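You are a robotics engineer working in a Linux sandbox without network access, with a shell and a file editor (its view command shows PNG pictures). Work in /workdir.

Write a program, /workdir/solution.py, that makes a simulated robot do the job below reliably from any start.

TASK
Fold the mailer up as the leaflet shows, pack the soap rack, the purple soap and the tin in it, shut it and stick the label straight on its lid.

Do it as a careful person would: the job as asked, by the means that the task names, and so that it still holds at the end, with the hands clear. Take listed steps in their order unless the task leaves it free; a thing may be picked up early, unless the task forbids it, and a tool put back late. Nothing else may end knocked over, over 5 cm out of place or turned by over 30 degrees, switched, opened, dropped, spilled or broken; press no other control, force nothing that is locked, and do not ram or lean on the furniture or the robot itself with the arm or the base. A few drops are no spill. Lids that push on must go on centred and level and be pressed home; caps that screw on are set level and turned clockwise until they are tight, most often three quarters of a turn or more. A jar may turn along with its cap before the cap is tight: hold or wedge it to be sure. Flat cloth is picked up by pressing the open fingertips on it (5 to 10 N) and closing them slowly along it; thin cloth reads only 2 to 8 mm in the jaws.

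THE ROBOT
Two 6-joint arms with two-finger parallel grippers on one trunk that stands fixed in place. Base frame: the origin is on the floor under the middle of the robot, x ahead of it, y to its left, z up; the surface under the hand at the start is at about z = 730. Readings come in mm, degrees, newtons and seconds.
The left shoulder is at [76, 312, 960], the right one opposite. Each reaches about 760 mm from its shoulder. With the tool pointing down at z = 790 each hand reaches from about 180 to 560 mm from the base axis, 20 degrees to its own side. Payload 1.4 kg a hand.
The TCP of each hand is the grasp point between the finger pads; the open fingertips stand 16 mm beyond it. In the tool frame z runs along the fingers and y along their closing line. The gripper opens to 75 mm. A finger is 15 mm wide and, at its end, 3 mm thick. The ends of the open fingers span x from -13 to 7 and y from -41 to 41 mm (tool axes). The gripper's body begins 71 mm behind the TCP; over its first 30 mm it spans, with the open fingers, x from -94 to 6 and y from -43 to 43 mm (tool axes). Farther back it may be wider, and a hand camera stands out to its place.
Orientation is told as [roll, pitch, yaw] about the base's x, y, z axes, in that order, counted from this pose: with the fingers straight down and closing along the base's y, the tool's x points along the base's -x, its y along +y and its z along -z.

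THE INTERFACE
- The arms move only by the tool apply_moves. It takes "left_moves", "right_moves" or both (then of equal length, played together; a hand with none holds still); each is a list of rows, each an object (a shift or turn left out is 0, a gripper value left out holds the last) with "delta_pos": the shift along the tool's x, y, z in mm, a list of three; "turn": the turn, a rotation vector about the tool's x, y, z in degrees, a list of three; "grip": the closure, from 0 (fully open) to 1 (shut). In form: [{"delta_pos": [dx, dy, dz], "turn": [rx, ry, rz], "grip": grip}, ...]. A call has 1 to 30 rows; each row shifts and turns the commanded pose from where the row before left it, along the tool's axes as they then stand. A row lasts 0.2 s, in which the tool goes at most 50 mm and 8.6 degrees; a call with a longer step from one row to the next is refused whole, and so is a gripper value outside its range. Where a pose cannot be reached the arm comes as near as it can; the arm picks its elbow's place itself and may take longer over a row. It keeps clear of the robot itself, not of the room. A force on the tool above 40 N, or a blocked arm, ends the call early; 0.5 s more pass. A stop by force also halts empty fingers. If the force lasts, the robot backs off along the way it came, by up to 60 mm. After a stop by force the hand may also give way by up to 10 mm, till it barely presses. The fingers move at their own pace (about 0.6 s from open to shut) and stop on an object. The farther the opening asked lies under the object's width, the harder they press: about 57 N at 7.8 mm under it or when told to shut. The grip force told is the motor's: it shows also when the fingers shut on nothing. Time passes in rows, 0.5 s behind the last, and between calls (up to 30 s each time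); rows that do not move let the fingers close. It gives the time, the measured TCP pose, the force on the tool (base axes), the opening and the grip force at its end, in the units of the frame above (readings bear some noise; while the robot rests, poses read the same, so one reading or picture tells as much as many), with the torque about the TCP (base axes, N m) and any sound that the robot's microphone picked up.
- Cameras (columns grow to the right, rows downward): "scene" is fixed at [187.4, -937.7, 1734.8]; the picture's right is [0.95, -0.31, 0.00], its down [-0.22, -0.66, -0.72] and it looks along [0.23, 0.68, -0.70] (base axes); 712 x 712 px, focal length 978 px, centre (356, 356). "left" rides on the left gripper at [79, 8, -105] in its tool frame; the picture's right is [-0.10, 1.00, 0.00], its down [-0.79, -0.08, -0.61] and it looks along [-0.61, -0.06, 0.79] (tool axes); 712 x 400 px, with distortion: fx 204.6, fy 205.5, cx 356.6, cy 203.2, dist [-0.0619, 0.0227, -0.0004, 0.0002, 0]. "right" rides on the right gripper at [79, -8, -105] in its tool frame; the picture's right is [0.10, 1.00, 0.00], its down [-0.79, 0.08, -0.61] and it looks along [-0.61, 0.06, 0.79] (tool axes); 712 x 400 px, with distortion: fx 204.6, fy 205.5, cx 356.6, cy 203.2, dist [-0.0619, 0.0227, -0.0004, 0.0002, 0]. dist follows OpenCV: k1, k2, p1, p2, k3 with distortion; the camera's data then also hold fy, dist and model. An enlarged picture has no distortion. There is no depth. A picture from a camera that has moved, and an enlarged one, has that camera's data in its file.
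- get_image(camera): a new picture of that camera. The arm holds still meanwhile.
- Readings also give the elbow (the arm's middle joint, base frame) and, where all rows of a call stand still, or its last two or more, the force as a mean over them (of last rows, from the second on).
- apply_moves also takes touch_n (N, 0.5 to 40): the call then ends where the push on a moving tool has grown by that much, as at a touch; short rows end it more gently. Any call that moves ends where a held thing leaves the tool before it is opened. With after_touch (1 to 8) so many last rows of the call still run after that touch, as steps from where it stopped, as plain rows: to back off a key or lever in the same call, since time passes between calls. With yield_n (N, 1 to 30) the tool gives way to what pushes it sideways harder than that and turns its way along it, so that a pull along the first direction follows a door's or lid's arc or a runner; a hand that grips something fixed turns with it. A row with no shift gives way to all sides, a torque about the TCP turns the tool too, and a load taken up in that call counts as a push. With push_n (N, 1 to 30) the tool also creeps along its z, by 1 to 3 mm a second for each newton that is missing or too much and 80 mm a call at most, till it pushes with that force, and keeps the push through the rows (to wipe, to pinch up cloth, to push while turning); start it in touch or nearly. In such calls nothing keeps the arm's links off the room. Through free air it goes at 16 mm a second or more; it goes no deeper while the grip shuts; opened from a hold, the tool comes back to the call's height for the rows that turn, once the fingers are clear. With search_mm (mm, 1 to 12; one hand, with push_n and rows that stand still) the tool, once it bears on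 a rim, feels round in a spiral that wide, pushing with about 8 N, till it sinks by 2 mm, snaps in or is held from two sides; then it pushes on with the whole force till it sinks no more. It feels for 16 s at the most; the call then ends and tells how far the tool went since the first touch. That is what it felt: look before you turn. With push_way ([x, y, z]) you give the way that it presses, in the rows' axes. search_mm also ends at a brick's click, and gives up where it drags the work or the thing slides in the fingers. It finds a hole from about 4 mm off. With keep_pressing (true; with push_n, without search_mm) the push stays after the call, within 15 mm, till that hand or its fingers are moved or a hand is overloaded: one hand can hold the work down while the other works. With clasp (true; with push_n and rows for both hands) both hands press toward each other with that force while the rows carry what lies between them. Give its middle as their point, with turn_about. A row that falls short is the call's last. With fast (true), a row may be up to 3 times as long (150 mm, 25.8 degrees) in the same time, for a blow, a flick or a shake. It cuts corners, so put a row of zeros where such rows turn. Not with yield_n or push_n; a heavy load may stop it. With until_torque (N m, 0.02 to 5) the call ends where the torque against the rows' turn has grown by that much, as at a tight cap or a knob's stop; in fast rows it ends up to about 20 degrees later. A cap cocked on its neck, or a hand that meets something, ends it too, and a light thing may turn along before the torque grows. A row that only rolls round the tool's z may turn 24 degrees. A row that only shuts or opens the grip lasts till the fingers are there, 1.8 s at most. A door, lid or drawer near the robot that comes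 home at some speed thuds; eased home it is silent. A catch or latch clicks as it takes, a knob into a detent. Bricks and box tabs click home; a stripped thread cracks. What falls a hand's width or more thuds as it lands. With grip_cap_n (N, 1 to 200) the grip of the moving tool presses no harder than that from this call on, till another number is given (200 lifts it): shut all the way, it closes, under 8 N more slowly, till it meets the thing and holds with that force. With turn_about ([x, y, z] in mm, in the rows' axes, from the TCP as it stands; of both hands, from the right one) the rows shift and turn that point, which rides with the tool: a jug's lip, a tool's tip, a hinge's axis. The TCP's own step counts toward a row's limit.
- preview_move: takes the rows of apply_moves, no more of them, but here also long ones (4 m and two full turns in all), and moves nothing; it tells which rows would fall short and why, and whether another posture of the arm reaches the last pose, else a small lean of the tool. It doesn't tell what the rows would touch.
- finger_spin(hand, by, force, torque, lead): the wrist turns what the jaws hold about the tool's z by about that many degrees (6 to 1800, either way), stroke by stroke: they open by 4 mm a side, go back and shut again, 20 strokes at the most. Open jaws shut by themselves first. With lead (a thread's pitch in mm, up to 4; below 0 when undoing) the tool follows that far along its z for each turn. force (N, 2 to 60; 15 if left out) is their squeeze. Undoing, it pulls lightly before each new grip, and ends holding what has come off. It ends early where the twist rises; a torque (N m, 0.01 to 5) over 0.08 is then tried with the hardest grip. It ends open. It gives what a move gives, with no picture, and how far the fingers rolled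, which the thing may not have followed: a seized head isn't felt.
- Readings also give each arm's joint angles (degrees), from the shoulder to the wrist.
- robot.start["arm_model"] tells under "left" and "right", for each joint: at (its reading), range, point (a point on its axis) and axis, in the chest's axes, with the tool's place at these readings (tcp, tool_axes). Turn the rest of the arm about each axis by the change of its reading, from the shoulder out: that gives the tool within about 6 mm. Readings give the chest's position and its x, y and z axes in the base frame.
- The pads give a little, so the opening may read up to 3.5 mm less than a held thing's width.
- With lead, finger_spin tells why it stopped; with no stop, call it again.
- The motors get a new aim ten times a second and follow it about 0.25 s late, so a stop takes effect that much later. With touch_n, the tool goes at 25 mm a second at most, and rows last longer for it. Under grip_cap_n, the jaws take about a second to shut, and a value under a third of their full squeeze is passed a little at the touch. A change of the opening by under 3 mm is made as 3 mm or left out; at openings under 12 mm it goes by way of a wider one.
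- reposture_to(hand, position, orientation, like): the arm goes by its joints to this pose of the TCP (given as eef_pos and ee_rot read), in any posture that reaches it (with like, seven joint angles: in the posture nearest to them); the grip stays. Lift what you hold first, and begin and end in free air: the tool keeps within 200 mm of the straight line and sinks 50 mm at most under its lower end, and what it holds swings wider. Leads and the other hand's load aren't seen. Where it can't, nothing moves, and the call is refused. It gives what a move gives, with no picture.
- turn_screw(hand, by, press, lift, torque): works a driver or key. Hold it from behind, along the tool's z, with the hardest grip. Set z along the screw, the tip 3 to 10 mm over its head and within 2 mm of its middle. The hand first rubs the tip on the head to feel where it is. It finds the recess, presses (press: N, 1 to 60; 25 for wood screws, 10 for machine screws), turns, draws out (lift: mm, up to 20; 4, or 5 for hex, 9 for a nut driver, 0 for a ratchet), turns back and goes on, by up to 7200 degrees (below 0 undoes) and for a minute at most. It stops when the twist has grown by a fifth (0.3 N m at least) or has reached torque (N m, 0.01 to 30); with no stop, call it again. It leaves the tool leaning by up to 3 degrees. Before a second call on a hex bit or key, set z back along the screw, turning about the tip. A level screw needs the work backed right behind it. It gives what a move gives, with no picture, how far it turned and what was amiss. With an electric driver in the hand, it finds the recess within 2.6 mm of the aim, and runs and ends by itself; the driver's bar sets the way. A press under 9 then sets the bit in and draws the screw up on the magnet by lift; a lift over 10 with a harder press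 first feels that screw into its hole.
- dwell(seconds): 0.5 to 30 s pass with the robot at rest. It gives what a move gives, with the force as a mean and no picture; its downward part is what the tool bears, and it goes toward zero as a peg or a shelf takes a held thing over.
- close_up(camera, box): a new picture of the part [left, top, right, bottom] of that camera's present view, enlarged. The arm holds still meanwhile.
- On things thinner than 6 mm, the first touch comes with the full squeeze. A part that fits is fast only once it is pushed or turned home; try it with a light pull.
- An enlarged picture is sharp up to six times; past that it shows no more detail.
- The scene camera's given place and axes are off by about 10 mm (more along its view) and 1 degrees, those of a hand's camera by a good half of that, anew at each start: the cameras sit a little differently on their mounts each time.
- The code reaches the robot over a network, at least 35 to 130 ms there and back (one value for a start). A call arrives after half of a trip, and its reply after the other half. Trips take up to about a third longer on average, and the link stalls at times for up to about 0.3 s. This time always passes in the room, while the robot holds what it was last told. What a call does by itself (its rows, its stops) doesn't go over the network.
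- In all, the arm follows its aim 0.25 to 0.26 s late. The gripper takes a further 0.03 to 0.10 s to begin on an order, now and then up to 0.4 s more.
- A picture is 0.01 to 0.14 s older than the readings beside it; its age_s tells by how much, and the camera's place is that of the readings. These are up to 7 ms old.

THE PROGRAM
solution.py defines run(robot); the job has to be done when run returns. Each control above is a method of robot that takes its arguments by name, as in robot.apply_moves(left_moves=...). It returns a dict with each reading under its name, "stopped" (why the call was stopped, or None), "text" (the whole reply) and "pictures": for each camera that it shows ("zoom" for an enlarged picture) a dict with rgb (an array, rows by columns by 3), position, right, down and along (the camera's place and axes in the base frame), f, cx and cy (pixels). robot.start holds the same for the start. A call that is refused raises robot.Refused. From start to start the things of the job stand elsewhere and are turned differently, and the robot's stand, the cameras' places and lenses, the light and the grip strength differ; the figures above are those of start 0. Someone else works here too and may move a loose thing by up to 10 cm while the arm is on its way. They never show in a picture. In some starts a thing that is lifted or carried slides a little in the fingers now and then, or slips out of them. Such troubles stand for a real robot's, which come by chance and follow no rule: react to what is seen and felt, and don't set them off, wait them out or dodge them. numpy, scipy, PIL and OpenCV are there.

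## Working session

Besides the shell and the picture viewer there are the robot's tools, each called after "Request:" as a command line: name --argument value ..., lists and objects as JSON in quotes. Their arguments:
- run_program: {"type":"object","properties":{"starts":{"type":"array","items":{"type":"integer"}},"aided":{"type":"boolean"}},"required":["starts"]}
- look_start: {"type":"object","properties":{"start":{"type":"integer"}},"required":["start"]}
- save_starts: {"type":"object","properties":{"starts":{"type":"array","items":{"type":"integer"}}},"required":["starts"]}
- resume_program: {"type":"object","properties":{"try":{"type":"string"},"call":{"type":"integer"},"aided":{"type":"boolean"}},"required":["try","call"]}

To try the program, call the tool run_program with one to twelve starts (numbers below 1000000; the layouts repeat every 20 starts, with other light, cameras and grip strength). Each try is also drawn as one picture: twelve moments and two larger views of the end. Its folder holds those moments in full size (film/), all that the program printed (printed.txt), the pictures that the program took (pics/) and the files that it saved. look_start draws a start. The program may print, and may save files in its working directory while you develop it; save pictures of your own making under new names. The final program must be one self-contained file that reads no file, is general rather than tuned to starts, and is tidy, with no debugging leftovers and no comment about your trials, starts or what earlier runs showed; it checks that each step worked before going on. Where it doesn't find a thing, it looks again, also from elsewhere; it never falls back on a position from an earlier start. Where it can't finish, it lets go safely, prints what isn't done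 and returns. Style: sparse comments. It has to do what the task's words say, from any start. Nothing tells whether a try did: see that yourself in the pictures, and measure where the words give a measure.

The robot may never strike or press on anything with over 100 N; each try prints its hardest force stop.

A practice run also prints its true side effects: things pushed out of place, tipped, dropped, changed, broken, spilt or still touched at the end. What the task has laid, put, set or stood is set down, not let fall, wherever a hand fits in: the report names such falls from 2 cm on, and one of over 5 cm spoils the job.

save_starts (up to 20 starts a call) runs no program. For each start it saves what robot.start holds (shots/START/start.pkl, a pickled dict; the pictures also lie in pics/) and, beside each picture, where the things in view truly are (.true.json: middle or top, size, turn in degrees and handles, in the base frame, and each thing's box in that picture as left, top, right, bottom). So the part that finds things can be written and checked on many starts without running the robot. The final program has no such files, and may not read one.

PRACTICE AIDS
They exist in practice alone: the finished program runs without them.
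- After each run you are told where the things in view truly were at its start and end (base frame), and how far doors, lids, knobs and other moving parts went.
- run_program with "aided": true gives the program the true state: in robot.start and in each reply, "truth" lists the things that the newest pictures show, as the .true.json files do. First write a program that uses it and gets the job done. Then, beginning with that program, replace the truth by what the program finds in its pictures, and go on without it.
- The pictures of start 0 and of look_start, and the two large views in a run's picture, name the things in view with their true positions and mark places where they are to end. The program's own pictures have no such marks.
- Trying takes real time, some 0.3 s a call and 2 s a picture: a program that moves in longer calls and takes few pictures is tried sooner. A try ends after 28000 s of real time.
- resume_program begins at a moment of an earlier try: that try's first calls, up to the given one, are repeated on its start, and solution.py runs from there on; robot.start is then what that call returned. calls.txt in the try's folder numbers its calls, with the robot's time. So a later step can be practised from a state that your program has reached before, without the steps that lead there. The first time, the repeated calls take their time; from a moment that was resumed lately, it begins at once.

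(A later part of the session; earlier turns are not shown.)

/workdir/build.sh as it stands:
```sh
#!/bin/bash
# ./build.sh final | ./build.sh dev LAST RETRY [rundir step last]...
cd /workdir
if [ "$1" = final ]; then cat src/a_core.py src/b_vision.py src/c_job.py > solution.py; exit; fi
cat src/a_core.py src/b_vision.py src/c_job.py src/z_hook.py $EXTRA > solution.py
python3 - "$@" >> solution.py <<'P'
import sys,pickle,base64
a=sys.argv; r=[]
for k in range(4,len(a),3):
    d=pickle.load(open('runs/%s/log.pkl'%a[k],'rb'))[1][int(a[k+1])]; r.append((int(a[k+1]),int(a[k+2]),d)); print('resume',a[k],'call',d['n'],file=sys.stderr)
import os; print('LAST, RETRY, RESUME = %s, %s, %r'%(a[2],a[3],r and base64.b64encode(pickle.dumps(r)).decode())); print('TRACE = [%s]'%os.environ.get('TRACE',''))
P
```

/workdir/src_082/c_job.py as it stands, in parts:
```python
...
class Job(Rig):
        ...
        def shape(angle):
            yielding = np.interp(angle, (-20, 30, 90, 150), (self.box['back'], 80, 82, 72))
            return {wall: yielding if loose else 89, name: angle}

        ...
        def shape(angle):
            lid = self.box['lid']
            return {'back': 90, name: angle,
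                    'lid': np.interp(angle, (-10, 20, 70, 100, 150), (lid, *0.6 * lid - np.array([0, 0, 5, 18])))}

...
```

View /workdir/dev/ends_100_119.png

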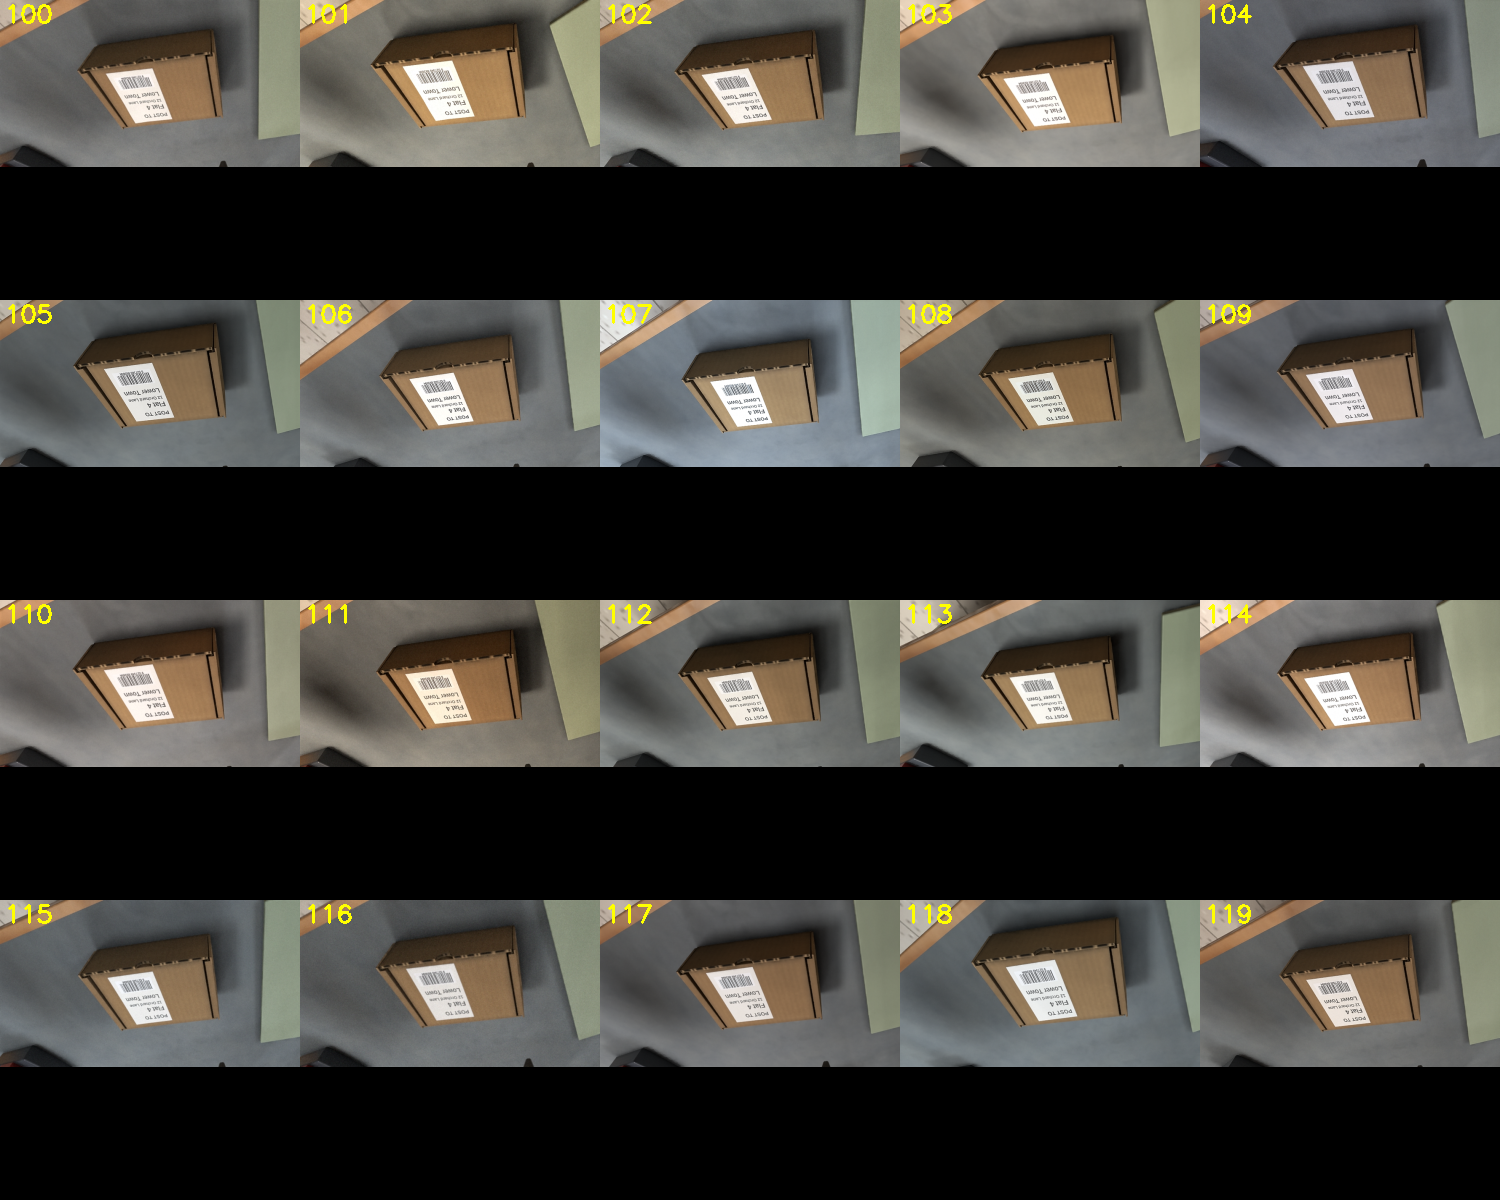

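```bash
cd /workdir && cp solution.py final_082_solution.py && cat src/z_hook.py | head -90; ls runs/083_start115/pics | grep png | tr '\n' ' '
```

```text
# ================================================================ dev hook
import pickle, base64, copy, time, sys
np.set_printoptions(suppress=True, linewidth=200, precision=1)
TN = {'front wall': 'front', 'back wall': 'back', 'lid': 'lid', 'tuck flap': 'flap'}
TN.update({f'{a} {b}': f'{a} {c}' for a in SIDE for b, c in (('front ear', 'front ear'), ('back ear', 'back ear'), ('outer wall', 'outer'), ('wall top', 'top'), ('inner wall', 'inner'), ('lid wing', 'wing'))})
ab = lambda n: {'lid': 'L', 'flap': 'TF', 'front': 'FW', 'back': 'BW'}.get(n) or ''.join(w[0] for w in n.split()).upper()
TRACE = ()
def upd(a, rep): a.update(rep); return a
def rel(x, t):
    if 'x' not in t: return x['centre']
    return '%s y%.0f t%.0f' % (((np.array(x['centre']) - [t['x'], t['y'], TABLE]) @ rot(0, 0, t['yaw'])).round(), (x['yaw'] - t['yaw'] + 45) % 90 - 45, x['tilt'])
class Spy:
    i = -1
    def __init__(s, r, n): s.Refused = r.Refused; s.r, s.start, s.n, s.T, s.clock, s.maxf = r, r.start, n, {}, r.start['clock'], 0; s.see(r.start)
    def see(s, rep):
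        s.T.update({x['name']: {**x, 'n': s.n} for x in rep.get('truth', [])}); s.clock = rep.get('clock', s.clock)
    def __getattr__(s, k):
        def f(**a):
            a_keys = list(a); s.n += 1; rep = getattr(s.r, k)(**a); s.see(rep)
            if rep.get('stopped'): print('  [%d] STOP' % s.n, rep['stopped'][:70])
            for l in rep['text'].split('\n'):
                if 'heard' in l: print('  [%d]' % s.n, l[:60])
                if 'out of reach' in l: print('  [%d]' % s.n, l[:25], l[-110:])
            if k == 'reposture_to': print('  [%d] anchor' % s.n, a['hand'])
            if k == 'apply_moves' and hasattr(s, 'J'):
                t = s.true(); f = sys._getframe(1)
                while f.f_code.co_name in ('play', 'go', 'move', 'swing', 'travel', 'rest'): f = f.f_back
                def armtxt(h):
                    A = upd(s.J.arms[h], rep); P = A.pose; B = placing(s.J.box)
                    return '%s@%s e%s w%.1f f%s' % (h[0], ((P.tip - B[1]) @ B[0]).round().astype(int), ((P.p - A.goal.p) @ B[0]).round().astype(int), rep[h + '_width'], np.round(rep[h + '_ft_force']).astype(int))
                line = ' '.join(['%d.%d %s:%d' % (s.i, s.n, f.f_code.co_name[:7], f.f_lineno), '%.0f,%.0f,%.0f t%.0f' % (t['x'], t['y'], t['yaw'], t['tilt']) if 'x' in t else '',
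                    *['%s%.0f' % (ab(k), v) for k, v in sorted(t.items()) if k in MAILER and abs(v) > 4 and abs(v - 90) > 2 or k == "lid"], *[armtxt(h) for h in SIDE if h + '_moves' in a_keys],
                    *['%s%s' % (n[:3], rel(x, t)) for n, x in s.T.items() if x['n'] == s.n and (n == 'label' and s.i >= 28 or 23 <= s.i <= 25 and n == list(GOODS)[s.i - 23])],
                    'CLICK' * ('click' in rep['text']), 'STOP' * bool(rep.get('stopped'))])
                open('trace.txt', 'a').write(' '.join(line.split()).replace('[ ', '[') + '\n')
                if s.i in TRACE: print('  ', ' '.join(line.split()))
            return rep
        return f
    def true(s):
        d = {TN[k[7:]]: x['now'] for k, x in s.T.items() if k[7:] in TN and 'now' in x and x['n'] == s.n}
        m = s.T.get('mailer')
        if m and m['n'] == s.n: d.update(x=m['centre'][0], y=m['centre'][1], yaw=(m['yaw'] + 90 + 90) % 180 - 90, tilt=m['tilt'])
        return d
LOG = []
def light(v):
    v = copy.copy(v); v.log = None; return v.__dict__
class Dev(Job):
    def view(s, hand, thing=None, state=None, *k):
        v = super().view(hand, thing, state, *k); v.n = s.robot.n; v.true = s.robot.true(); v.T = {k: x for k, x in s.robot.T.items() if 'mailer' not in k}
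        if not LOG or LOG[-1]['n'] != v.n: LOG.append({'n': v.n, 'view': light(v), 'step': s.step, 'by': sys._getframe(1).f_code.co_name, 'box': dict(s.box), 'state': state})
        return v
    def measure(s, view, state, creases):
        out = super().measure(view, state, creases); LOG[-1].update(prior=dict(state), creases=creases, out=out); t = view.true; b = out[0]
        print('  [%d] q%.2f' % (view.n, out[1]), *(['d%+.0f,%+.0f,%+.1f' % tuple(b[k] - t[k] for k in ('x', 'y', 'yaw'))] if 'x' in t else []),
              *['%s%.0f/%s' % (ab(k), b.get(k, 0), '%.0f' % t[k] if k in t else '?') for k in {**LOOSE, **creases} if k in creases or abs(b.get(k, 0) - t.get(k, b.get(k, 0))) > 3])
        return out
    def find(s, hand, thing, *a):
        st = super().find(hand, thing, *a); t = s.robot.T.get('label' if thing is LABEL else [k for k in GOODS if GOODS[k][0] is thing][0])
        print('  found', st and np.array([st[k] for k in ('x', 'y', 'z', 'yaw')]), t and (t['centre'], t['yaw'] + 90)); return st
    def bring_label(s):
        super().bring_label(); l = s.label; print('  in hand', rel({'centre': [l[k] for k in 'xyz'], 'yaw': l['yaw'], 'tilt': l['pitch']}, s.box), 'true', 'label' in s.robot.T and rel(s.robot.T['label'], s.robot.true())); return l
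    def sweep(s, *a):
        r = super().sweep(*a); print('  swept', a[1], round(r), s.robot.true().get(a[1])); return r
def snapshot(J):
    d = {k: v for k, v in J.__dict__.items() if k not in ('robot', 'arms', 'cameras', 'plan')}
    plain = lambda v: ('Aim', tuple(v)) if isinstance(v, Aim) else v
    return {'job': {k: plain(v) for k, v in d.items()}, 'arms': {h: {k: plain(v) for k, v in a.__dict__.items()} for h, a in J.arms.items()},
            'cams': {h: light(v) for h, v in getattr(J, 'cameras', {}).items()}, 'n': J.robot.n}
def restore(J, d):
    full = lambda v: Aim(*v[1]) if isinstance(v, tuple) and len(v) == 2 and isinstance(v[0], str) and v[0] == 'Aim' else v
    J.__dict__.update({k: full(v) for k, v in d['job'].items()}); J.cameras = {}
    for h, a in d['arms'].items(): J.arms[h].__dict__.update({k: full(v) for k, v in a.items()})
    for h, v in d['cams'].items(): J.cameras[h] = View.__new__(View); J.cameras[h].__dict__.update(v)
    J.robot.n = d['n']
def run(robot):
    J = Dev(Spy(robot, 0)); first = 0; SNAP = {}
    global LAST
    if RESUME and robot.start['clock'] > 0:
        first, LAST, d = min(pickle.loads(base64.b64decode(RESUME)), key=lambda r: sum(np.linalg.norm(r[2]['arms'][h]['read'][1][0] - robot.start[h + '_eef_pos']) for h in SIDE)); restore(J, d)
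    plan = J.plan()
    def wrap(i, name, f):
        def g():
            J.step = name; J.robot.i = i; J.robot.J = J; SNAP[i] = SNAP.get(i) or copy.deepcopy(snapshot(J))
            if i >= LAST: raise SystemExit('last')
            try: f()
            except (Setback, Unfinished) as e: print('  !!', type(e).__name__, e); raise
            finally:
                t = J.robot.true()
000_left.png 000_right.png 000_scene.png 004_left.png 007_left.png 009_left.png 012_left.png 015_left.png 017_left.png 020_left.png 022_left.png 026_right.png 029_right.png 031_right.png 034_right.png 036_right.png 039_right.png 041_right.png 044_right.png 048_zoom.png 050_zoom.png 052_right.png 062_zoom.png 077_right.png 128_zoom.png 151_zoom.png 172_zoom.png 207_zoom.png 236_zoom.png 244_zoom.png 257_zoom.png 275_zoom.png 297_zoom.png 319_zoom.png 361_zoom.png 368_zoom.png 384_zoom.png 404_zoom.png 419_zoom.png 436_zoom.png 444_zoom.png 450_zoom.png 452_left.png 453_zoom.png 458_left.png 465_left.png 477_zoom.png 479_left.png 480_zoom.png 485_left.png 492_left.png 502_zoom.png 504_left.png 505_zoom.png 510_left.png 516_left.png 527_zoom.png 529_zoom.png 555_zoom.png 570_zoom.png 573_right.png 574_zoom.png 576_right.png 586_zoom.png 610_zoom.png 644_zoom.png 645_zoom.png 
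```

```bash
cd /workdir && cat src/a_core.py
```

```text
"""Folds a roll-end mailer, packs it, shuts it and labels it. Units: mm, degrees, newtons.

The mailer's frame has X toward the lid, Y to the left and its origin on the table under the middle of the base.
"""
from collections import Counter
from contextlib import suppress
from functools import partial
from typing import NamedTuple

import cv2
import numpy as np
from scipy.ndimage import map_coordinates
from scipy.optimize import least_squares
from scipy.spatial.transform import Rotation

TABLE = 730.0
TRIM = 12.0
SIDE = {'left': 1, 'right': -1}
OTHER = {'left': 'right', 'right': 'left'}
DOWN = np.diag([-1.0, 1.0, -1.0])
ZERO = np.zeros(3)


class Setback(Exception):
    """A step went wrong and may be tried again."""


class Unfinished(Exception):
    """The job cannot go on."""


def rot(*vector):
    return cv2.Rodrigues(np.radians(np.array(vector, float)))[0]


def rotvec(R):
    return Rotation.from_matrix(R).as_rotvec(degrees=True)


def yaw_of(R):
    return np.degrees(np.arctan2(R[1, 0] - R[0, 1], R[0, 0] + R[1, 1]))


def up(z):
    return np.array([0.0, 0.0, z])


def tool(yaw=0, lean=0, toward=0):
    """Fingers down, turned by yaw, then leaned so that they point toward the given heading."""
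    a = np.radians(toward)
    return rot(lean * np.sin(a), -lean * np.cos(a), 0) @ rot(0, 0, yaw) @ DOWN


class Aim(NamedTuple):
    """A TCP pose, with the jaws' opening and the force to exert there."""
    p: np.ndarray
    R: np.ndarray
    jaws: float = 0.0
    push: np.ndarray = ZERO

    @property
    def tip(self):
        return self.p + 16 * self.R[:, 2]

    def moved(self, shift):
        return self._replace(p=self.p + shift, push=ZERO)

    def back(self, distance):
        return self.moved(-distance * self.R[:, 2])

    def opened(self, jaws):
        return self._replace(jaws=jaws)

    def pushing(self, force):
        return self._replace(push=np.array(force, float))

    def turned(self, M, about):
        return Aim(about + M @ (self.p - about), M @ self.R, self.jaws)


def tip_at(point, R, jaws=0.0):
    return Aim(np.array(point, float) - 16 * R[:, 2], R, jaws)


# ---------------------------------------------------------------- arms

LIMITS = np.array([[-148, 173], [-88, 118], [2, 175], [-88, 88], [2, 178], [-118, 118]], float)
UPPER, FORE, KINK, WRIST = 264.0, np.hypot(245, 60), np.degrees(np.arctan2(60, 245)), 74.1
HAND = np.array([44.0, 0.0, 166.2])
STIFFNESS = np.array([80, 80, 80, 10, 10, 10.0])  # N m per radian
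FLEX = np.array([0, 0.06, 0.12, 0.6, 0.4, 0])     # degrees per N m that the motors don't read
DROOP = np.array([0, 0.013, 0.1, 0, 0.7, 0])      # degrees per N m that the motors fall short


def chain(hand, q):
    """TCP place and axes, and each joint's point and axis."""
    s = SIDE[hand]
    p, R, joints = np.array([60.0, 300 * s, 960]), np.eye(3), []
    links = [((0, 0, 0), (0, 0, -s), q[0]), ((20, 0, 0), (0, 1, 0), q[1]), ((0, 0, UPPER), (0, 1, 0), q[2]),
             ((-60, 0, 245), (0, 1, 0), q[3]), ((0, 0, WRIST), (-s, 0, 0), q[4] - 90), ((0, 0, 0), (0, 0, -s), q[5])]
    for shift, axis, angle in links:
        p = p + R @ shift
        joints.append((p, R @ axis))
        R = R @ rot(*np.multiply(axis, angle))
    return p + R @ HAND, R, joints


def forward(hand, q):
    return Aim(*chain(hand, q)[:2])


def inverse(hand, aim):
    """Joint angles for a pose, and how far they are from their limits."""
    s = SIDE[hand]
    w = aim.p - aim.R @ HAND - [60, 300 * s, 960]
    azimuth = np.degrees(np.arctan2(w[1], w[0]))
    M = rot(0, 0, -azimuth) @ aim.R
    pitch = np.degrees(np.arctan2(M[0, 2], M[2, 2])) % 360
    sway = np.degrees(np.arcsin(np.clip(-M[1, 2], -1, 1)))
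    spin = yaw_of((rot(0, pitch, 0) @ rot(sway, 0, 0)).T @ M)
    r = np.hypot(w[0], w[1]) - 20 - WRIST * np.sin(np.radians(pitch))
    z = w[2] - WRIST * np.cos(np.radians(pitch))
    bend = np.arccos(np.clip((r * r + z * z - UPPER ** 2 - FORE ** 2) / (2 * UPPER * FORE), -1, 1))
    shoulder = np.degrees(np.arctan2(r, z) - np.arctan2(FORE * np.sin(bend), UPPER + FORE * np.cos(bend)))
    elbow = np.degrees(bend) + KINK
    q = np.array([-s * azimuth, shoulder, elbow, pitch - shoulder - elbow, 90 - s * sway, -s * spin])
    return q, min((q - LIMITS[:, 0]).min(), (LIMITS[:, 1] - q).min(), UPPER + FORE - np.hypot(r, z))


def torques(hand, q, push=ZERO):
    """Joint torques from the arm's weight, and those that a push with the fingertips takes."""
    p, R, joints = chain(hand, q)
    o, axes = (np.array(x) for x in zip(*joints))
    masses = [(1.24, (o[1] + o[2]) / 2), (0.85, (o[2] + o[3]) / 2), (0.46, 0.3 * o[3] + 0.7 * o[4]),
              (0.35, o[4] + 20 * R[:, 2]), (0.55, p + R @ [-40, 0, -95])]

    def moment(point, force):
        return (np.cross(point - o, force) * axes).sum(1) / 1000

    weight = sum(moment(c, up(-9.81 * m)) * (np.arange(6) <= k + 1) for k, (m, c) in enumerate(masses))
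    return weight, moment(p + 16 * R[:, 2], push)


class Arm:
    """Turns true poses into commands, allowing for joint offsets, sag, friction and softness."""

    def __init__(self, hand, reply):
        self.hand = hand
        self.errors = np.zeros(12)  # joint offsets, then shift and turn of the camera's mount
        self.update(reply)
        self.command, self.goal = self.read, self.pose.opened(self.width)
        self.relax()

    def update(self, reply):
        R = Rotation.from_euler('xyz', reply[self.hand + '_ee_rot'], degrees=True).as_matrix() @ DOWN
        self.read = Aim(np.array(reply[self.hand + '_eef_pos'], float), R)
        self.q = inverse(self.hand, self.read)[0]
        self.flexed = self.q + FLEX * torques(self.hand, self.q)[0]
        self.width = reply[self.hand + '_width']

    def relax(self):
        self.goal = self.pose.opened(self.goal.jaws)
        self.last_q, self.bias, self.drive = self.q, np.zeros(6), np.zeros(6)

    @property
    def pose(self):
        return forward(self.hand, self.flexed + self.errors[:6])

    @property
    def miss(self):
        pose = self.pose
        return max(np.linalg.norm(pose.p - self.goal.p), np.linalg.norm(rotvec(pose.R @ self.goal.R.T)))

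    @property
    def laden(self):
        return self.width > self.goal.jaws + 1.2

    def motors(self, aim):
        q = inverse(self.hand, aim)[0]
        return q - self.errors[:6] - FLEX * torques(self.hand, q)[0]

    def correct(self, gain):
        cap = np.array([4, 4, 3, 12, 12, 8.0])
        self.bias = np.clip(self.bias + gain * (self.motors(self.goal) - self.q), -cap, cap)

    def path(self, aims, step, turn, by_joints):
        def rows_between(a, b):
            return max(np.linalg.norm(b.p - a.p) / step, np.linalg.norm(rotvec(a.R.T @ b.R)) / turn)

        out = []
        for a, b in zip([self.goal, *aims], aims):
            if by_joints:
                q0, q1 = inverse(self.hand, a)[0], inverse(self.hand, b)[0]
                poses = [forward(self.hand, q) for q in np.linspace(q0, q1, 21)]
                n = 1 + int(20 * max(map(rows_between, poses, poses[1:])))
                out += [forward(self.hand, q0 + (q1 - q0) * t).opened(b.jaws if t > 0.6 else a.jaws)
                        for t in np.arange(1, n + 1) / n]
            else:
                n = max(1, int(np.ceil(max(rows_between(a, b), np.linalg.norm(b.push - a.push) / 4) - 1e-6)))
                v = rotvec(a.R.T @ b.R)
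                out += [Aim(a.p + (b.p - a.p) * t, a.R @ rot(*v * t), b.jaws, a.push + (b.push - a.push) * t)
                        for t in np.arange(1, n + 1) / n]
        if min(inverse(self.hand, aim)[1] for aim in out) < -12:
            raise Setback(f'out of the {self.hand} arm\'s reach')
        return out

    def row(self, aim):
        q = self.motors(aim)
        weight, load = torques(self.hand, q, aim.push)
        q = q + np.degrees(load / STIFFNESS) + self.bias
        self.drive = np.clip(self.drive + (q - self.last_q) / 0.06, -1, 1)
        self.last_q, self.goal = q, aim
        friction = np.array([0.25, 0.155 * abs(weight[1]), 0.95, 0.95, 0.75, 0.77])
        q = np.clip(q + self.drive * friction - DROOP * weight, LIMITS[:, 0] + 0.3, LIMITS[:, 1] - 0.3)
        q[2] = max(q[2], KINK + 5)
        old, new = self.command, forward(self.hand, q)
        shift, turn = old.R.T @ (new.p - old.p), rotvec(old.R.T @ new.R)
        scale = 1 / max(1, np.linalg.norm(shift) / 49, np.linalg.norm(turn) / 8.5)
        shift, turn = shift * scale, turn * scale
        self.command = Aim(old.p + old.R @ shift, old.R @ rot(*turn))
        return {'delta_pos': shift.tolist(), 'turn': turn.tolist(), 'grip': float(np.clip(1 - aim.jaws / 75, 0, 1))}


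class Rig:
    """Both arms, moved together."""

    def __init__(self, robot):
        self.robot = robot
        self.arms = {hand: Arm(hand, robot.start) for hand in SIDE}
        self.clicks = 0

    def note(self, reply):
        for arm in self.arms.values():
            arm.update(reply)
        self.clicks += 'click' in reply['text']
        return reply

    def wait(self, seconds):
        self.note(self.robot.dwell(seconds=seconds))

    def anchor(self, arm, pose):
        """Rows are relative; this sets the commanded pose outright."""
        angles = Rotation.from_matrix(pose.R @ DOWN).as_euler('xyz', degrees=True)
        self.note(self.robot.reposture_to(hand=arm.hand, position=pose.p.tolist(), orientation=angles.tolist(),
                                          like=np.insert(arm.q, 2, 0).tolist()))
        arm.command = pose

    def play(self, part, options):
        """One call. Tells why it ended early, if it did."""
        rows = {hand + '_moves': [self.arms[hand].row(aim) for aim in aims] for hand, aims in part.items()}
        reply = self.note(self.robot.apply_moves(**rows, **options))
        if reply['stopped']:
            for arm in self.arms.values():
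                arm.command = arm.read
        elif 'out of reach' in reply['text']:
            for hand in part:
                self.anchor(self.arms[hand], self.arms[hand].read)
            return 'the pose is out of reach'
        return reply['stopped']

    def move(self, hand, *aims, **how):
        self.go({hand: aims}, **how)

    def go(self, ways, step=25, turn=6, hold=1, gain=None, settle=0, chunk=30, by_joints=False, **options):
        """Play the aims. With a gain, what each call of `chunk` rows misses is made up in the next."""
        paths = {hand: self.arms[hand].path(aims, step, turn, by_joints) for hand, aims in ways.items()}
        arms = [self.arms[hand] for hand in ways]
        if gain is None:
            for arm in arms:
                arm.bias = np.zeros(6)
        n = max(map(len, paths.values())) + hold
        paths = {hand: path + path[-1:] * (n - len(path)) for hand, path in paths.items()}
        i = stops = 0
        while i < n + settle:
            part = {hand: path[i:i + chunk] or path[-1:] for hand, path in paths.items()}
            why = self.play(part, options)
            if why:
                stops += 1
                if stops > 3 or not ('held' in why or 'reach' in why):
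                    for arm in self.arms.values():
                        arm.relax()
                    raise Setback(why)
                if i < n:
                    i += int(np.argmin(sum(np.linalg.norm([aim.p for aim in aims] - self.arms[hand].pose.p, axis=1)
                                           for hand, aims in part.items())))
                for hand, arm in self.arms.items():
                    paths.setdefault(hand, [arm.goal] * n)
                continue
            i = min(i + chunk, n) if i < n else i + 1
            if gain is None:
                continue
            if i >= n and all(arm.miss < 1.5 for arm in arms):
                break
            for arm in arms:
                arm.correct(gain)

    def swing(self, aims, hold=1):
        """Through free air, by the joints."""
        self.go({hand: [aim] for hand, aim in aims.items()}, by_joints=True, step=35, turn=8, hold=hold)
        for hand in aims:
            arm = self.arms[hand]
            if arm.miss > 8 or np.abs(arm.q - arm.motors(arm.goal)).max() > 2.5:
                self.anchor(arm, arm.command)


EXACT = dict(gain=0.8, settle=2)


# ---------------------------------------------------------------- the mailer

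class Panel(NamedTuple):
    parent: str
    hinge: tuple
    axis: tuple
    shape: list
    thick: float = 2.8


def mailer_panels():
    def mirrored(half):
        return half + [(x, -y) for x, y in half[::-1]]

    panels = {
        'base': Panel('', (), (), mirrored([(-45.5, 83.2), (45.5, 83.2)])),
        'front': Panel('base', (-45.5, 0), (0, 1), mirrored([(-114.3, 80), (-45.5, 80)])),
        'back': Panel('base', (45.5, 0), (0, -1), mirrored([(45.5, 80), (114.5, 80)])),
        'lid': Panel('back', (114.5, 0), (0, -1), mirrored([(114.5, 72), (202.5, 72)])),
        'flap': Panel('lid', (202.5, 0), (0, -1),
                      mirrored([(202.5, 67.3), (244, 67.3), (252, 65.6), (259, 61), (264, 54), (265.7, 45.3)]))}
    ear = [(49.3, 80), (49.3, 116.5), (53.5, 120.8), (97, 120.8), (112, 95), (112.6, 80)]
    inner = [(-42.8, 159), (-40, 225), (-10, 225), (-8, 228.5), (8, 228.5), (10, 225), (40, 225), (42.8, 159)]
    wing = [(117.7, 72), (119, 84), (122.3, 93), (127, 102), (138.6, 116.5), (154.5, 131.3), (175, 131.3), (195.5, 72)]
    for side, s in SIDE.items():
        for name, parent, shape in (
                ('front ear', 'front', [(-x, y) for x, y in ear]), ('back ear', 'back', ear), ('wing', 'lid', wing),
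                ('outer', 'base', [(-47, 83.2), (-47, 152.3), (47, 152.3), (47, 83.2)]),
                ('top', side + ' outer', [(-42.8, 152.3), (-42.8, 159), (42.8, 159), (42.8, 152.3)]),
                ('inner', side + ' top', inner)):
            panels[f'{side} {name}'] = Panel(parent, (0, s * shape[0][1]), (s, 0), [(x, s * y) for x, y in shape])
    return panels


MAILER = mailer_panels()
POSE = ('x', 'y', 'z', 'roll', 'pitch', 'yaw')


def placing(state):
    x, y, z, roll, pitch, yaw = (state.get(key, 0) for key in POSE)
    return rot(0, 0, yaw) @ rot(0, pitch, 0) @ rot(roll, 0, 0), np.array([x, y, z], float)


def frames(state, panels=MAILER):
    """Axes and origin of each panel's mid-plane; the state holds the pose and the angle of each crease."""
    R, p = placing(state)
    out = {}
    for name, panel in panels.items():
        if panel.parent:
            Rp, pp = out[panel.parent]
            M, hinge = rot(*np.multiply([*panel.axis, 0], state.get(name, 0))), np.array([*panel.hinge, 0.0])
            out[name] = Rp @ M, pp + Rp @ (hinge - M @ hinge)
        else:
            out[name] = R, p + R[:, 2] * panel.thick / 2
    return out


def on(frame, x, y, z=0):
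    return frame[1] + frame[0] @ [x, y, z]


def inside(points, shape):
    a = np.array(shape, float)
    b = np.roll(a, -1, 0)
    x, y = points[:, :1], points[:, 1:2]
    rise = np.where(a[:, 1] == b[:, 1], 1e-9, b[:, 1] - a[:, 1])
    crossed = ((a[:, 1] > y) != (b[:, 1] > y)) & (x < a[:, 0] + (y - a[:, 1]) * (b[:, 0] - a[:, 0]) / rise)
    return crossed.sum(1) % 2 == 1


def finger_cloud():
    """Points on the shut fingers, in tool axes, from the fingertip."""
    z, edge, half = np.array([(-66, -95, 27), (-51, -95, 25), (-44, -70, 21.5), (-31, -50, 15.5), (-22, -41, 12),
                              (-12, -31, 8), (5, -14.5, 4.5), (15.5, -4, 2.2)]).T
    return np.array([(x, s * np.interp(h, z, half), h - 16) for h in np.arange(15.5, -66, -1.5) for s in (-1, 1)
                     for x in np.linspace(np.interp(h, z, edge), 7.5, 6)])


FINGERS = finger_cloud()


def pinch(F, name, x, y, heading, flip):
    """Holds a panel by its faces at (x, y), the fingers pointing along `heading` in the flat blank."""
    along, normal = rot(0, 0, heading)[:, 0], up(flip)
    return Aim(on(F[name], x, y), F[name][0] @ np.c_[np.cross(normal, along), normal, along])


def behind(F, name, x, y, R, whole):
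    """The shut fingers, their tip over (x, y), just touching a panel's outer face: with their ends, or whole."""
    Q = FINGERS @ R.T @ F[name][0] + [x, y, 0]
    touching = inside(Q, MAILER[name].shape) if whole else FINGERS[:, 2] > -8
    return tip_at(on(F[name], x, y, -1.4 - Q[touching, 2].max(initial=0)), R)


def bent_by(F, name, points):
    """By how much the points turn an ear or wing on from where it stands; None if they miss it."""
    panel = MAILER[name]
    s, y0 = panel.axis[0], panel.hinge[1]
    Q = (points - F[name][1]) @ F[name][0]
    out = s * (Q[:, 1] - y0)
    r = np.hypot(out, Q[:, 2])
    angle = np.degrees(np.arctan2(Q[:, 2], out) + 1.4 / r)
    hit = inside(np.c_[Q[:, 0], y0 + s * r], panel.shape) & (np.abs(angle) < 70) & (r > 8)
    return angle[hit].max() if hit.any() else None
```

```bash
cd /workdir && ./build.sh dev 99 1 && python3 - <<'P'
import glob,cv2,numpy as np,os
tiles=[]
d='runs/083_start115/pics/'
for n in ['450_zoom','477_zoom','502_zoom','527_zoom','529_zoom','555_zoom']:
    im=cv2.imread(d+n+'.png'); h,w=im.shape[:2]; k=420/w
    im=cv2.resize(im,(420,int(h*k)),interpolation=cv2.INTER_AREA)
    t=np.zeros((250,420,3),np.uint8); t[:min(250,im.shape[0])]=im[:250]
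    cv2.putText(t,n,(4,22),0,0.7,(0,255,255),2); tiles.append(t)
cv2.imwrite('dev/pack_115.png',np.vstack([np.hstack(tiles[:3]),np.hstack(tiles[3:])]))
P
```

```text
(no output)
```

View /workdir/dev/pack_115.png

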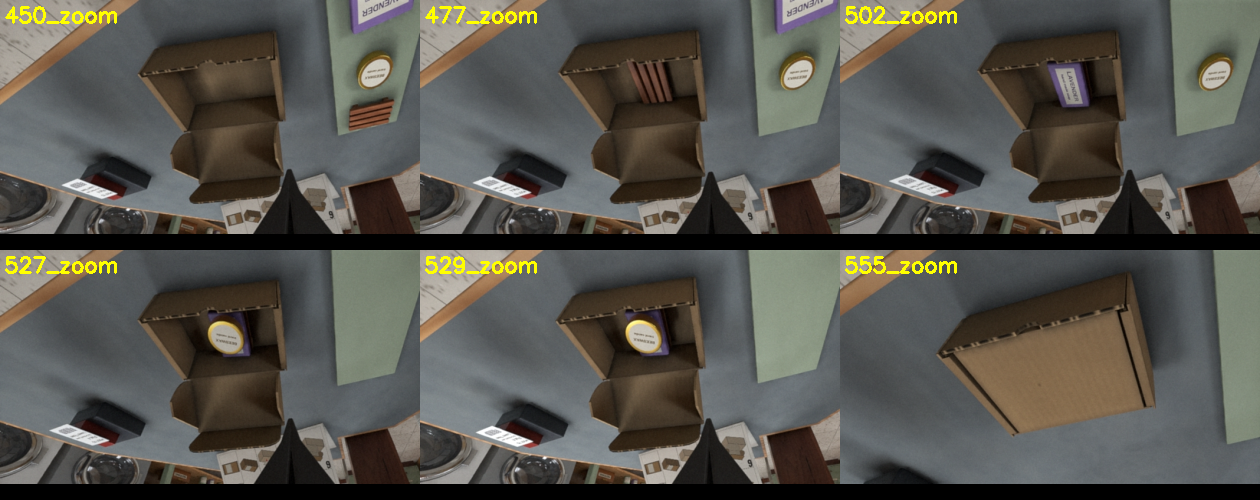

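Request:
run_program --starts '[102,115,117]' --aided true

```text
start 102: the program crashed; ended at 0 s after 0 calls; force stops 0; side effects: none; picture: runs/084_start102/film.png
truly, at the start (base frame, mm): mailer middle [404.0, -31.0, 731.0], turned -61.0 degrees; soap rack middle [529.0, 230.0, 750.0], turned -105.0 degrees; mailer inside top [408.0, -29.0, 733.0], turned -61.0 degrees; purple soap middle [363.0, 267.0, 750.0], turned -98.0 degrees; tin middle [446.0, 249.0, 750.0], turned -112.0 degrees; label middle [453.0, -390.0, 806.0], turned -90.0 degrees; mailer front wall middle [335.0, -70.0, 731.0], turned to -0.0 degrees (shut 90.0, open 0.0); mailer right front ear middle [385.0, -157.0, 731.0], turned to -0.0 degrees (shut 90.0, open 0.0); mailer left front ear middle [287.0, 18.0, 731.0], turned to -0.0 degrees (shut 90.0, open 0.0); mailer right outer wall middle [462.0, -134.0, 731.0], turned to -0.0 degrees (shut 90.0, open 0.0); mailer right wall top middle [480.0, -167.0, 731.0], turned to -0.0 degrees (shut 90.0, open 0.0); mailer left outer wall middle [347.0, 72.0, 731.0], turned to -0.0 degrees (shut 90.0, open 0.0); mailer left inner wall middle [310.0, 137.0, 731.0], turned to 0.0 degrees (shut 90.0, open 0.0); mailer back wall middle [474.0, 8.0, 731.0], turned to -0.0 degrees (shut 90.0, open 0.0); mailer right inner wall middle [498.0, -199.0, 731.0], turned to -0.0 degrees (shut 90.0, open 0.0); mailer left wall top middle [328.0, 105.0, 731.0], turned to 0.0 degrees (shut 90.0, open 0.0)
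truly, at the end (base frame, mm): mailer middle [404.0, -31.0, 731.0], turned -61.0 degrees; soap rack middle [529.0, 230.0, 750.0], turned -105.0 degrees; mailer inside top [408.0, -29.0, 733.0], turned -61.0 degrees; purple soap middle [363.0, 267.0, 750.0], turned -98.0 degrees; tin middle [446.0, 249.0, 750.0], turned -112.0 degrees; label middle [453.0, -390.0, 806.0], turned -90.0 degrees; mailer front wall middle [335.0, -70.0, 731.0], turned to -0.0 degrees (shut 90.0, open 0.0); mailer right front ear middle [385.0, -157.0, 731.0], turned to -0.0 degrees (shut 90.0, open 0.0); mailer left front ear middle [287.0, 18.0, 731.0], turned to -0.0 degrees (shut 90.0, open 0.0); mailer right outer wall middle [462.0, -134.0, 731.0], turned to -0.0 degrees (shut 90.0, open 0.0); mailer right wall top middle [480.0, -167.0, 731.0], turned to -0.0 degrees (shut 90.0, open 0.0); mailer left outer wall middle [347.0, 72.0, 731.0], turned to -0.0 degrees (shut 90.0, open 0.0); mailer left inner wall middle [310.0, 137.0, 731.0], turned to 0.0 degrees (shut 90.0, open 0.0); mailer back wall middle [474.0, 8.0, 731.0], turned to -0.0 degrees (shut 90.0, open 0.0); mailer right inner wall middle [498.0, -199.0, 731.0], turned to -0.0 degrees (shut 90.0, open 0.0); mailer left wall top middle [328.0, 105.0, 731.0], turned to 0.0 degrees (shut 90.0, open 0.0)
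truly, parts that move: mailer front wall turns from 90 (shut) to 0 (open) degrees: -0 at the start, -0 to -0 on the way, -0 at the end; mailer right front ear turns from 90 (shut) to 0 (open) degrees: -0 at the start, -0 to -0 on the way, -0 at the end; mailer left front ear turns from 90 (shut) to 0 (open) degrees: -0 at the start, -0 to -0 on the way, -0 at the end; mailer right outer wall turns from 90 (shut) to 0 (open) degrees: -0 at the start, -0 to -0 on the way, -0 at the end; mailer right wall top turns from 90 (shut) to 0 (open) degrees: -0 at the start, -0 to -0 on the way, -0 at the end; mailer left outer wall turns from 90 (shut) to 0 (open) degrees: -0 at the start, -0 to -0 on the way, -0 at the end; mailer left inner wall turns from 90 (shut) to 0 (open) degrees: 0 at the start, 0 to 0 on the way, 0 at the end; mailer back wall turns from 90 (shut) to 0 (open) degrees: -0 at the start, -0 to -0 on the way, -0 at the end
Traceback (most recent call last):
  File "solution.py", line 1587, in run
    if RETRY: J.work(first)
              ~~~~~~^^^^^^^
  File "solution.py", line 1475, in work
    step()
    ~~~~^^
  File "solution.py", line 1576, in g
    J.step = name; J.robot.i = i; J.robot.J = J; SNAP[i] = SNAP.get(i) or copy.deepcopy(snapshot(J))
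                                                                                        ~~~~~~~~^^^
  File "solution.py", line 1561, in snapshot
    'cams': {h: light(v) for h, v in getattr(J, 'cameras', {}).items()}, 'n': J.robot.n}
                                     ^^^^^^^^^^^^^^^^^^^^^^^^^^^^^^^
AttributeError: 'NoneType' object has no attribute 'items'

start 115: the program crashed; ended at 0 s after 0 calls; force stops 0; side effects: none; picture: runs/084_start115/film.png
truly, at the start (base frame, mm): mailer middle [451.0, -86.0, 731.0], turned -121.0 degrees; soap rack middle [550.0, 240.0, 750.0], turned -97.0 degrees; mailer inside top [455.0, -88.0, 733.0], turned -121.0 degrees; purple soap middle [380.0, 253.0, 750.0], turned -90.0 degrees; tin middle [465.0, 246.0, 750.0], turned -104.0 degrees; label middle [453.0, -390.0, 806.0], turned -90.0 degrees; mailer right front ear middle [333.0, -131.0, 731.0], turned to -0.0 degrees (shut 90.0, open 0.0); mailer right outer wall middle [390.0, -187.0, 731.0], turned to -0.0 degrees (shut 90.0, open 0.0); mailer right wall top middle [371.0, -220.0, 731.0], turned to -0.0 degrees (shut 90.0, open 0.0); mailer right inner wall middle [351.0, -251.0, 731.0], turned to -0.0 degrees (shut 90.0, open 0.0); mailer front wall middle [383.0, -45.0, 731.0], turned to -0.0 degrees (shut 90.0, open 0.0); mailer right back ear middle [467.0, -212.0, 731.0], turned to 0.0 degrees (shut 90.0, open 0.0); mailer back wall middle [520.0, -128.0, 731.0], turned to -0.0 degrees (shut 90.0, open 0.0); mailer right lid wing middle [535.0, -250.0, 731.0], turned to 0.0 degrees (shut 90.0, open 0.0); mailer left front ear middle [436.0, 40.0, 731.0], turned to -0.0 degrees (shut 90.0, open 0.0); mailer lid middle [587.0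, -168.0, 731.0], turned to -0.0 degrees (shut 90.0, open 0.0)
truly, at the end (base frame, mm): mailer middle [451.0, -86.0, 731.0], turned -121.0 degrees; soap rack middle [550.0, 240.0, 750.0], turned -97.0 degrees; mailer inside top [455.0, -88.0, 733.0], turned -121.0 degrees; purple soap middle [380.0, 253.0, 750.0], turned -90.0 degrees; tin middle [465.0, 246.0, 750.0], turned -104.0 degrees; label middle [453.0, -390.0, 806.0], turned -90.0 degrees; mailer right front ear middle [333.0, -131.0, 731.0], turned to -0.0 degrees (shut 90.0, open 0.0); mailer right outer wall middle [390.0, -187.0, 731.0], turned to -0.0 degrees (shut 90.0, open 0.0); mailer right wall top middle [371.0, -220.0, 731.0], turned to -0.0 degrees (shut 90.0, open 0.0); mailer right inner wall middle [351.0, -251.0, 731.0], turned to -0.0 degrees (shut 90.0, open 0.0); mailer front wall middle [383.0, -45.0, 731.0], turned to -0.0 degrees (shut 90.0, open 0.0); mailer right back ear middle [467.0, -212.0, 731.0], turned to 0.0 degrees (shut 90.0, open 0.0); mailer back wall middle [520.0, -128.0, 731.0], turned to -0.0 degrees (shut 90.0, open 0.0); mailer right lid wing middle [535.0, -250.0, 731.0], turned to 0.0 degrees (shut 90.0, open 0.0); mailer left front ear middle [436.0, 40.0, 731.0], turned to -0.0 degrees (shut 90.0, open 0.0); mailer lid middle [587.0, -168.0, 731.0], turned to -0.0 degrees (shut 90.0, open 0.0)
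truly, parts that move: mailer right front ear turns from 90 (shut) to 0 (open) degrees: -0 at the start, -0 to -0 on the way, -0 at the end; mailer right outer wall turns from 90 (shut) to 0 (open) degrees: -0 at the start, -0 to -0 on the way, -0 at the end; mailer right wall top turns from 90 (shut) to 0 (open) degrees: -0 at the start, -0 to -0 on the way, -0 at the end; mailer right inner wall turns from 90 (shut) to 0 (open) degrees: -0 at the start, -0 to -0 on the way, -0 at the end; mailer front wall turns from 90 (shut) to 0 (open) degrees: -0 at the start, -0 to -0 on the way, -0 at the end; mailer right back ear turns from 90 (shut) to 0 (open) degrees: 0 at the start, 0 to 0 on the way, 0 at the end; mailer back wall turns from 90 (shut) to 0 (open) degrees: -0 at the start, -0 to -0 on the way, -0 at the end; mailer right lid wing turns from 90 (shut) to 0 (open) degrees: 0 at the start, 0 to 0 on the way, 0 at the end
Traceback (most recent call last):
  File "solution.py", line 1587, in run
    if RETRY: J.work(first)
              ~~~~~~^^^^^^^
  File "solution.py", line 1475, in work
    step()
    ~~~~^^
  File "solution.py", line 1576, in g
    J.step = name; J.robot.i = i; J.robot.J = J; SNAP[i] = SNAP.get(i) or copy.deepcopy(snapshot(J))
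                                                                                        ~~~~~~~~^^^
  File "solution.py", line 1561, in snapshot
    'cams': {h: light(v) for h, v in getattr(J, 'cameras', {}).items()}, 'n': J.robot.n}
                                     ^^^^^^^^^^^^^^^^^^^^^^^^^^^^^^^
AttributeError: 'NoneType' object has no attribute 'items'

start 117: the program crashed; ended at 0 s after 0 calls; force stops 0; side effects: none; picture: runs/084_start117/film.png
truly, at the start (base frame, mm): mailer middle [456.0, -86.0, 731.0], turned -106.0 degrees; soap rack middle [538.0, 245.0, 750.0], turned -93.0 degrees; mailer inside top [460.0, -87.0, 733.0], turned -106.0 degrees; purple soap middle [368.0, 245.0, 750.0], turned -86.0 degrees; tin middle [453.0, 245.0, 750.0], turned -100.0 degrees; label middle [453.0, -390.0, 806.0], turned -90.0 degrees; mailer right front ear middle [354.0, -161.0, 731.0], turned to -0.0 degrees (shut 90.0, open 0.0); mailer front wall middle [380.0, -64.0, 731.0], turned to -0.0 degrees (shut 90.0, open 0.0); mailer right outer wall middle [424.0, -200.0, 731.0], turned to -0.0 degrees (shut 90.0, open 0.0); mailer right wall top middle [414.0, -236.0, 731.0], turned to -0.0 degrees (shut 90.0, open 0.0); mailer right inner wall middle [404.0, -272.0, 731.0], turned to -0.0 degrees (shut 90.0, open 0.0); mailer left front ear middle [408.0, 31.0, 731.0], turned to -0.0 degrees (shut 90.0, open 0.0); mailer right back ear middle [505.0, -203.0, 731.0], turned to 0.0 degrees (shut 90.0, open 0.0); mailer back wall middle [534.0, -108.0, 731.0], turned to -0.0 degrees (shut 90.0, open 0.0); order board middle [453.0, 245.0, 736.0], turned -90.0 degrees; mailer left outer wall middle [488.0, 28.0, 731.0], turned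 to -0.0 degrees (shut 90.0, open 0.0)
truly, at the end (base frame, mm): mailer middle [456.0, -86.0, 731.0], turned -106.0 degrees; soap rack middle [538.0, 245.0, 750.0], turned -93.0 degrees; mailer inside top [460.0, -87.0, 733.0], turned -106.0 degrees; purple soap middle [368.0, 245.0, 750.0], turned -86.0 degrees; tin middle [453.0, 245.0, 750.0], turned -100.0 degrees; label middle [453.0, -390.0, 806.0], turned -90.0 degrees; mailer right front ear middle [354.0, -161.0, 731.0], turned to -0.0 degrees (shut 90.0, open 0.0); mailer front wall middle [380.0, -64.0, 731.0], turned to -0.0 degrees (shut 90.0, open 0.0); mailer right outer wall middle [424.0, -200.0, 731.0], turned to -0.0 degrees (shut 90.0, open 0.0); mailer right wall top middle [414.0, -236.0, 731.0], turned to -0.0 degrees (shut 90.0, open 0.0); mailer right inner wall middle [404.0, -272.0, 731.0], turned to -0.0 degrees (shut 90.0, open 0.0); mailer left front ear middle [408.0, 31.0, 731.0], turned to -0.0 degrees (shut 90.0, open 0.0); mailer right back ear middle [505.0, -203.0, 731.0], turned to 0.0 degrees (shut 90.0, open 0.0); mailer back wall middle [534.0, -108.0, 731.0], turned to -0.0 degrees (shut 90.0, open 0.0); order board middle [453.0, 245.0, 736.0], turned -90.0 degrees; mailer left outer wall middle [488.0, 28.0, 731.0], turned to -0.0 degrees (shut 90.0, open 0.0)
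truly, parts that move: mailer right front ear turns from 90 (shut) to 0 (open) degrees: -0 at the start, -0 to -0 on the way, -0 at the end; mailer front wall turns from 90 (shut) to 0 (open) degrees: -0 at the start, -0 to -0 on the way, -0 at the end; mailer right outer wall turns from 90 (shut) to 0 (open) degrees: -0 at the start, -0 to -0 on the way, -0 at the end; mailer right wall top turns from 90 (shut) to 0 (open) degrees: -0 at the start, -0 to -0 on the way, -0 at the end; mailer right inner wall turns from 90 (shut) to 0 (open) degrees: -0 at the start, -0 to -0 on the way, -0 at the end; mailer left front ear turns from 90 (shut) to 0 (open) degrees: -0 at the start, -0 to -0 on the way, -0 at the end; mailer right back ear turns from 90 (shut) to 0 (open) degrees: 0 at the start, 0 to 0 on the way, 0 at the end; mailer back wall turns from 90 (shut) to 0 (open) degrees: -0 at the start, -0 to -0 on the way, -0 at the end
Traceback (most recent call last):
  File "solution.py", line 1587, in run
    if RETRY: J.work(first)
              ~~~~~~^^^^^^^
  File "solution.py", line 1475, in work
    step()
    ~~~~^^
  File "solution.py", line 1576, in g
    J.step = name; J.robot.i = i; J.robot.J = J; SNAP[i] = SNAP.get(i) or copy.deepcopy(snapshot(J))
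                                                                                        ~~~~~~~~^^^
  File "solution.py", line 1561, in snapshot
    'cams': {h: light(v) for h, v in getattr(J, 'cameras', {}).items()}, 'n': J.robot.n}
                                     ^^^^^^^^^^^^^^^^^^^^^^^^^^^^^^^
AttributeError: 'NoneType' object has no attribute 'items'
```

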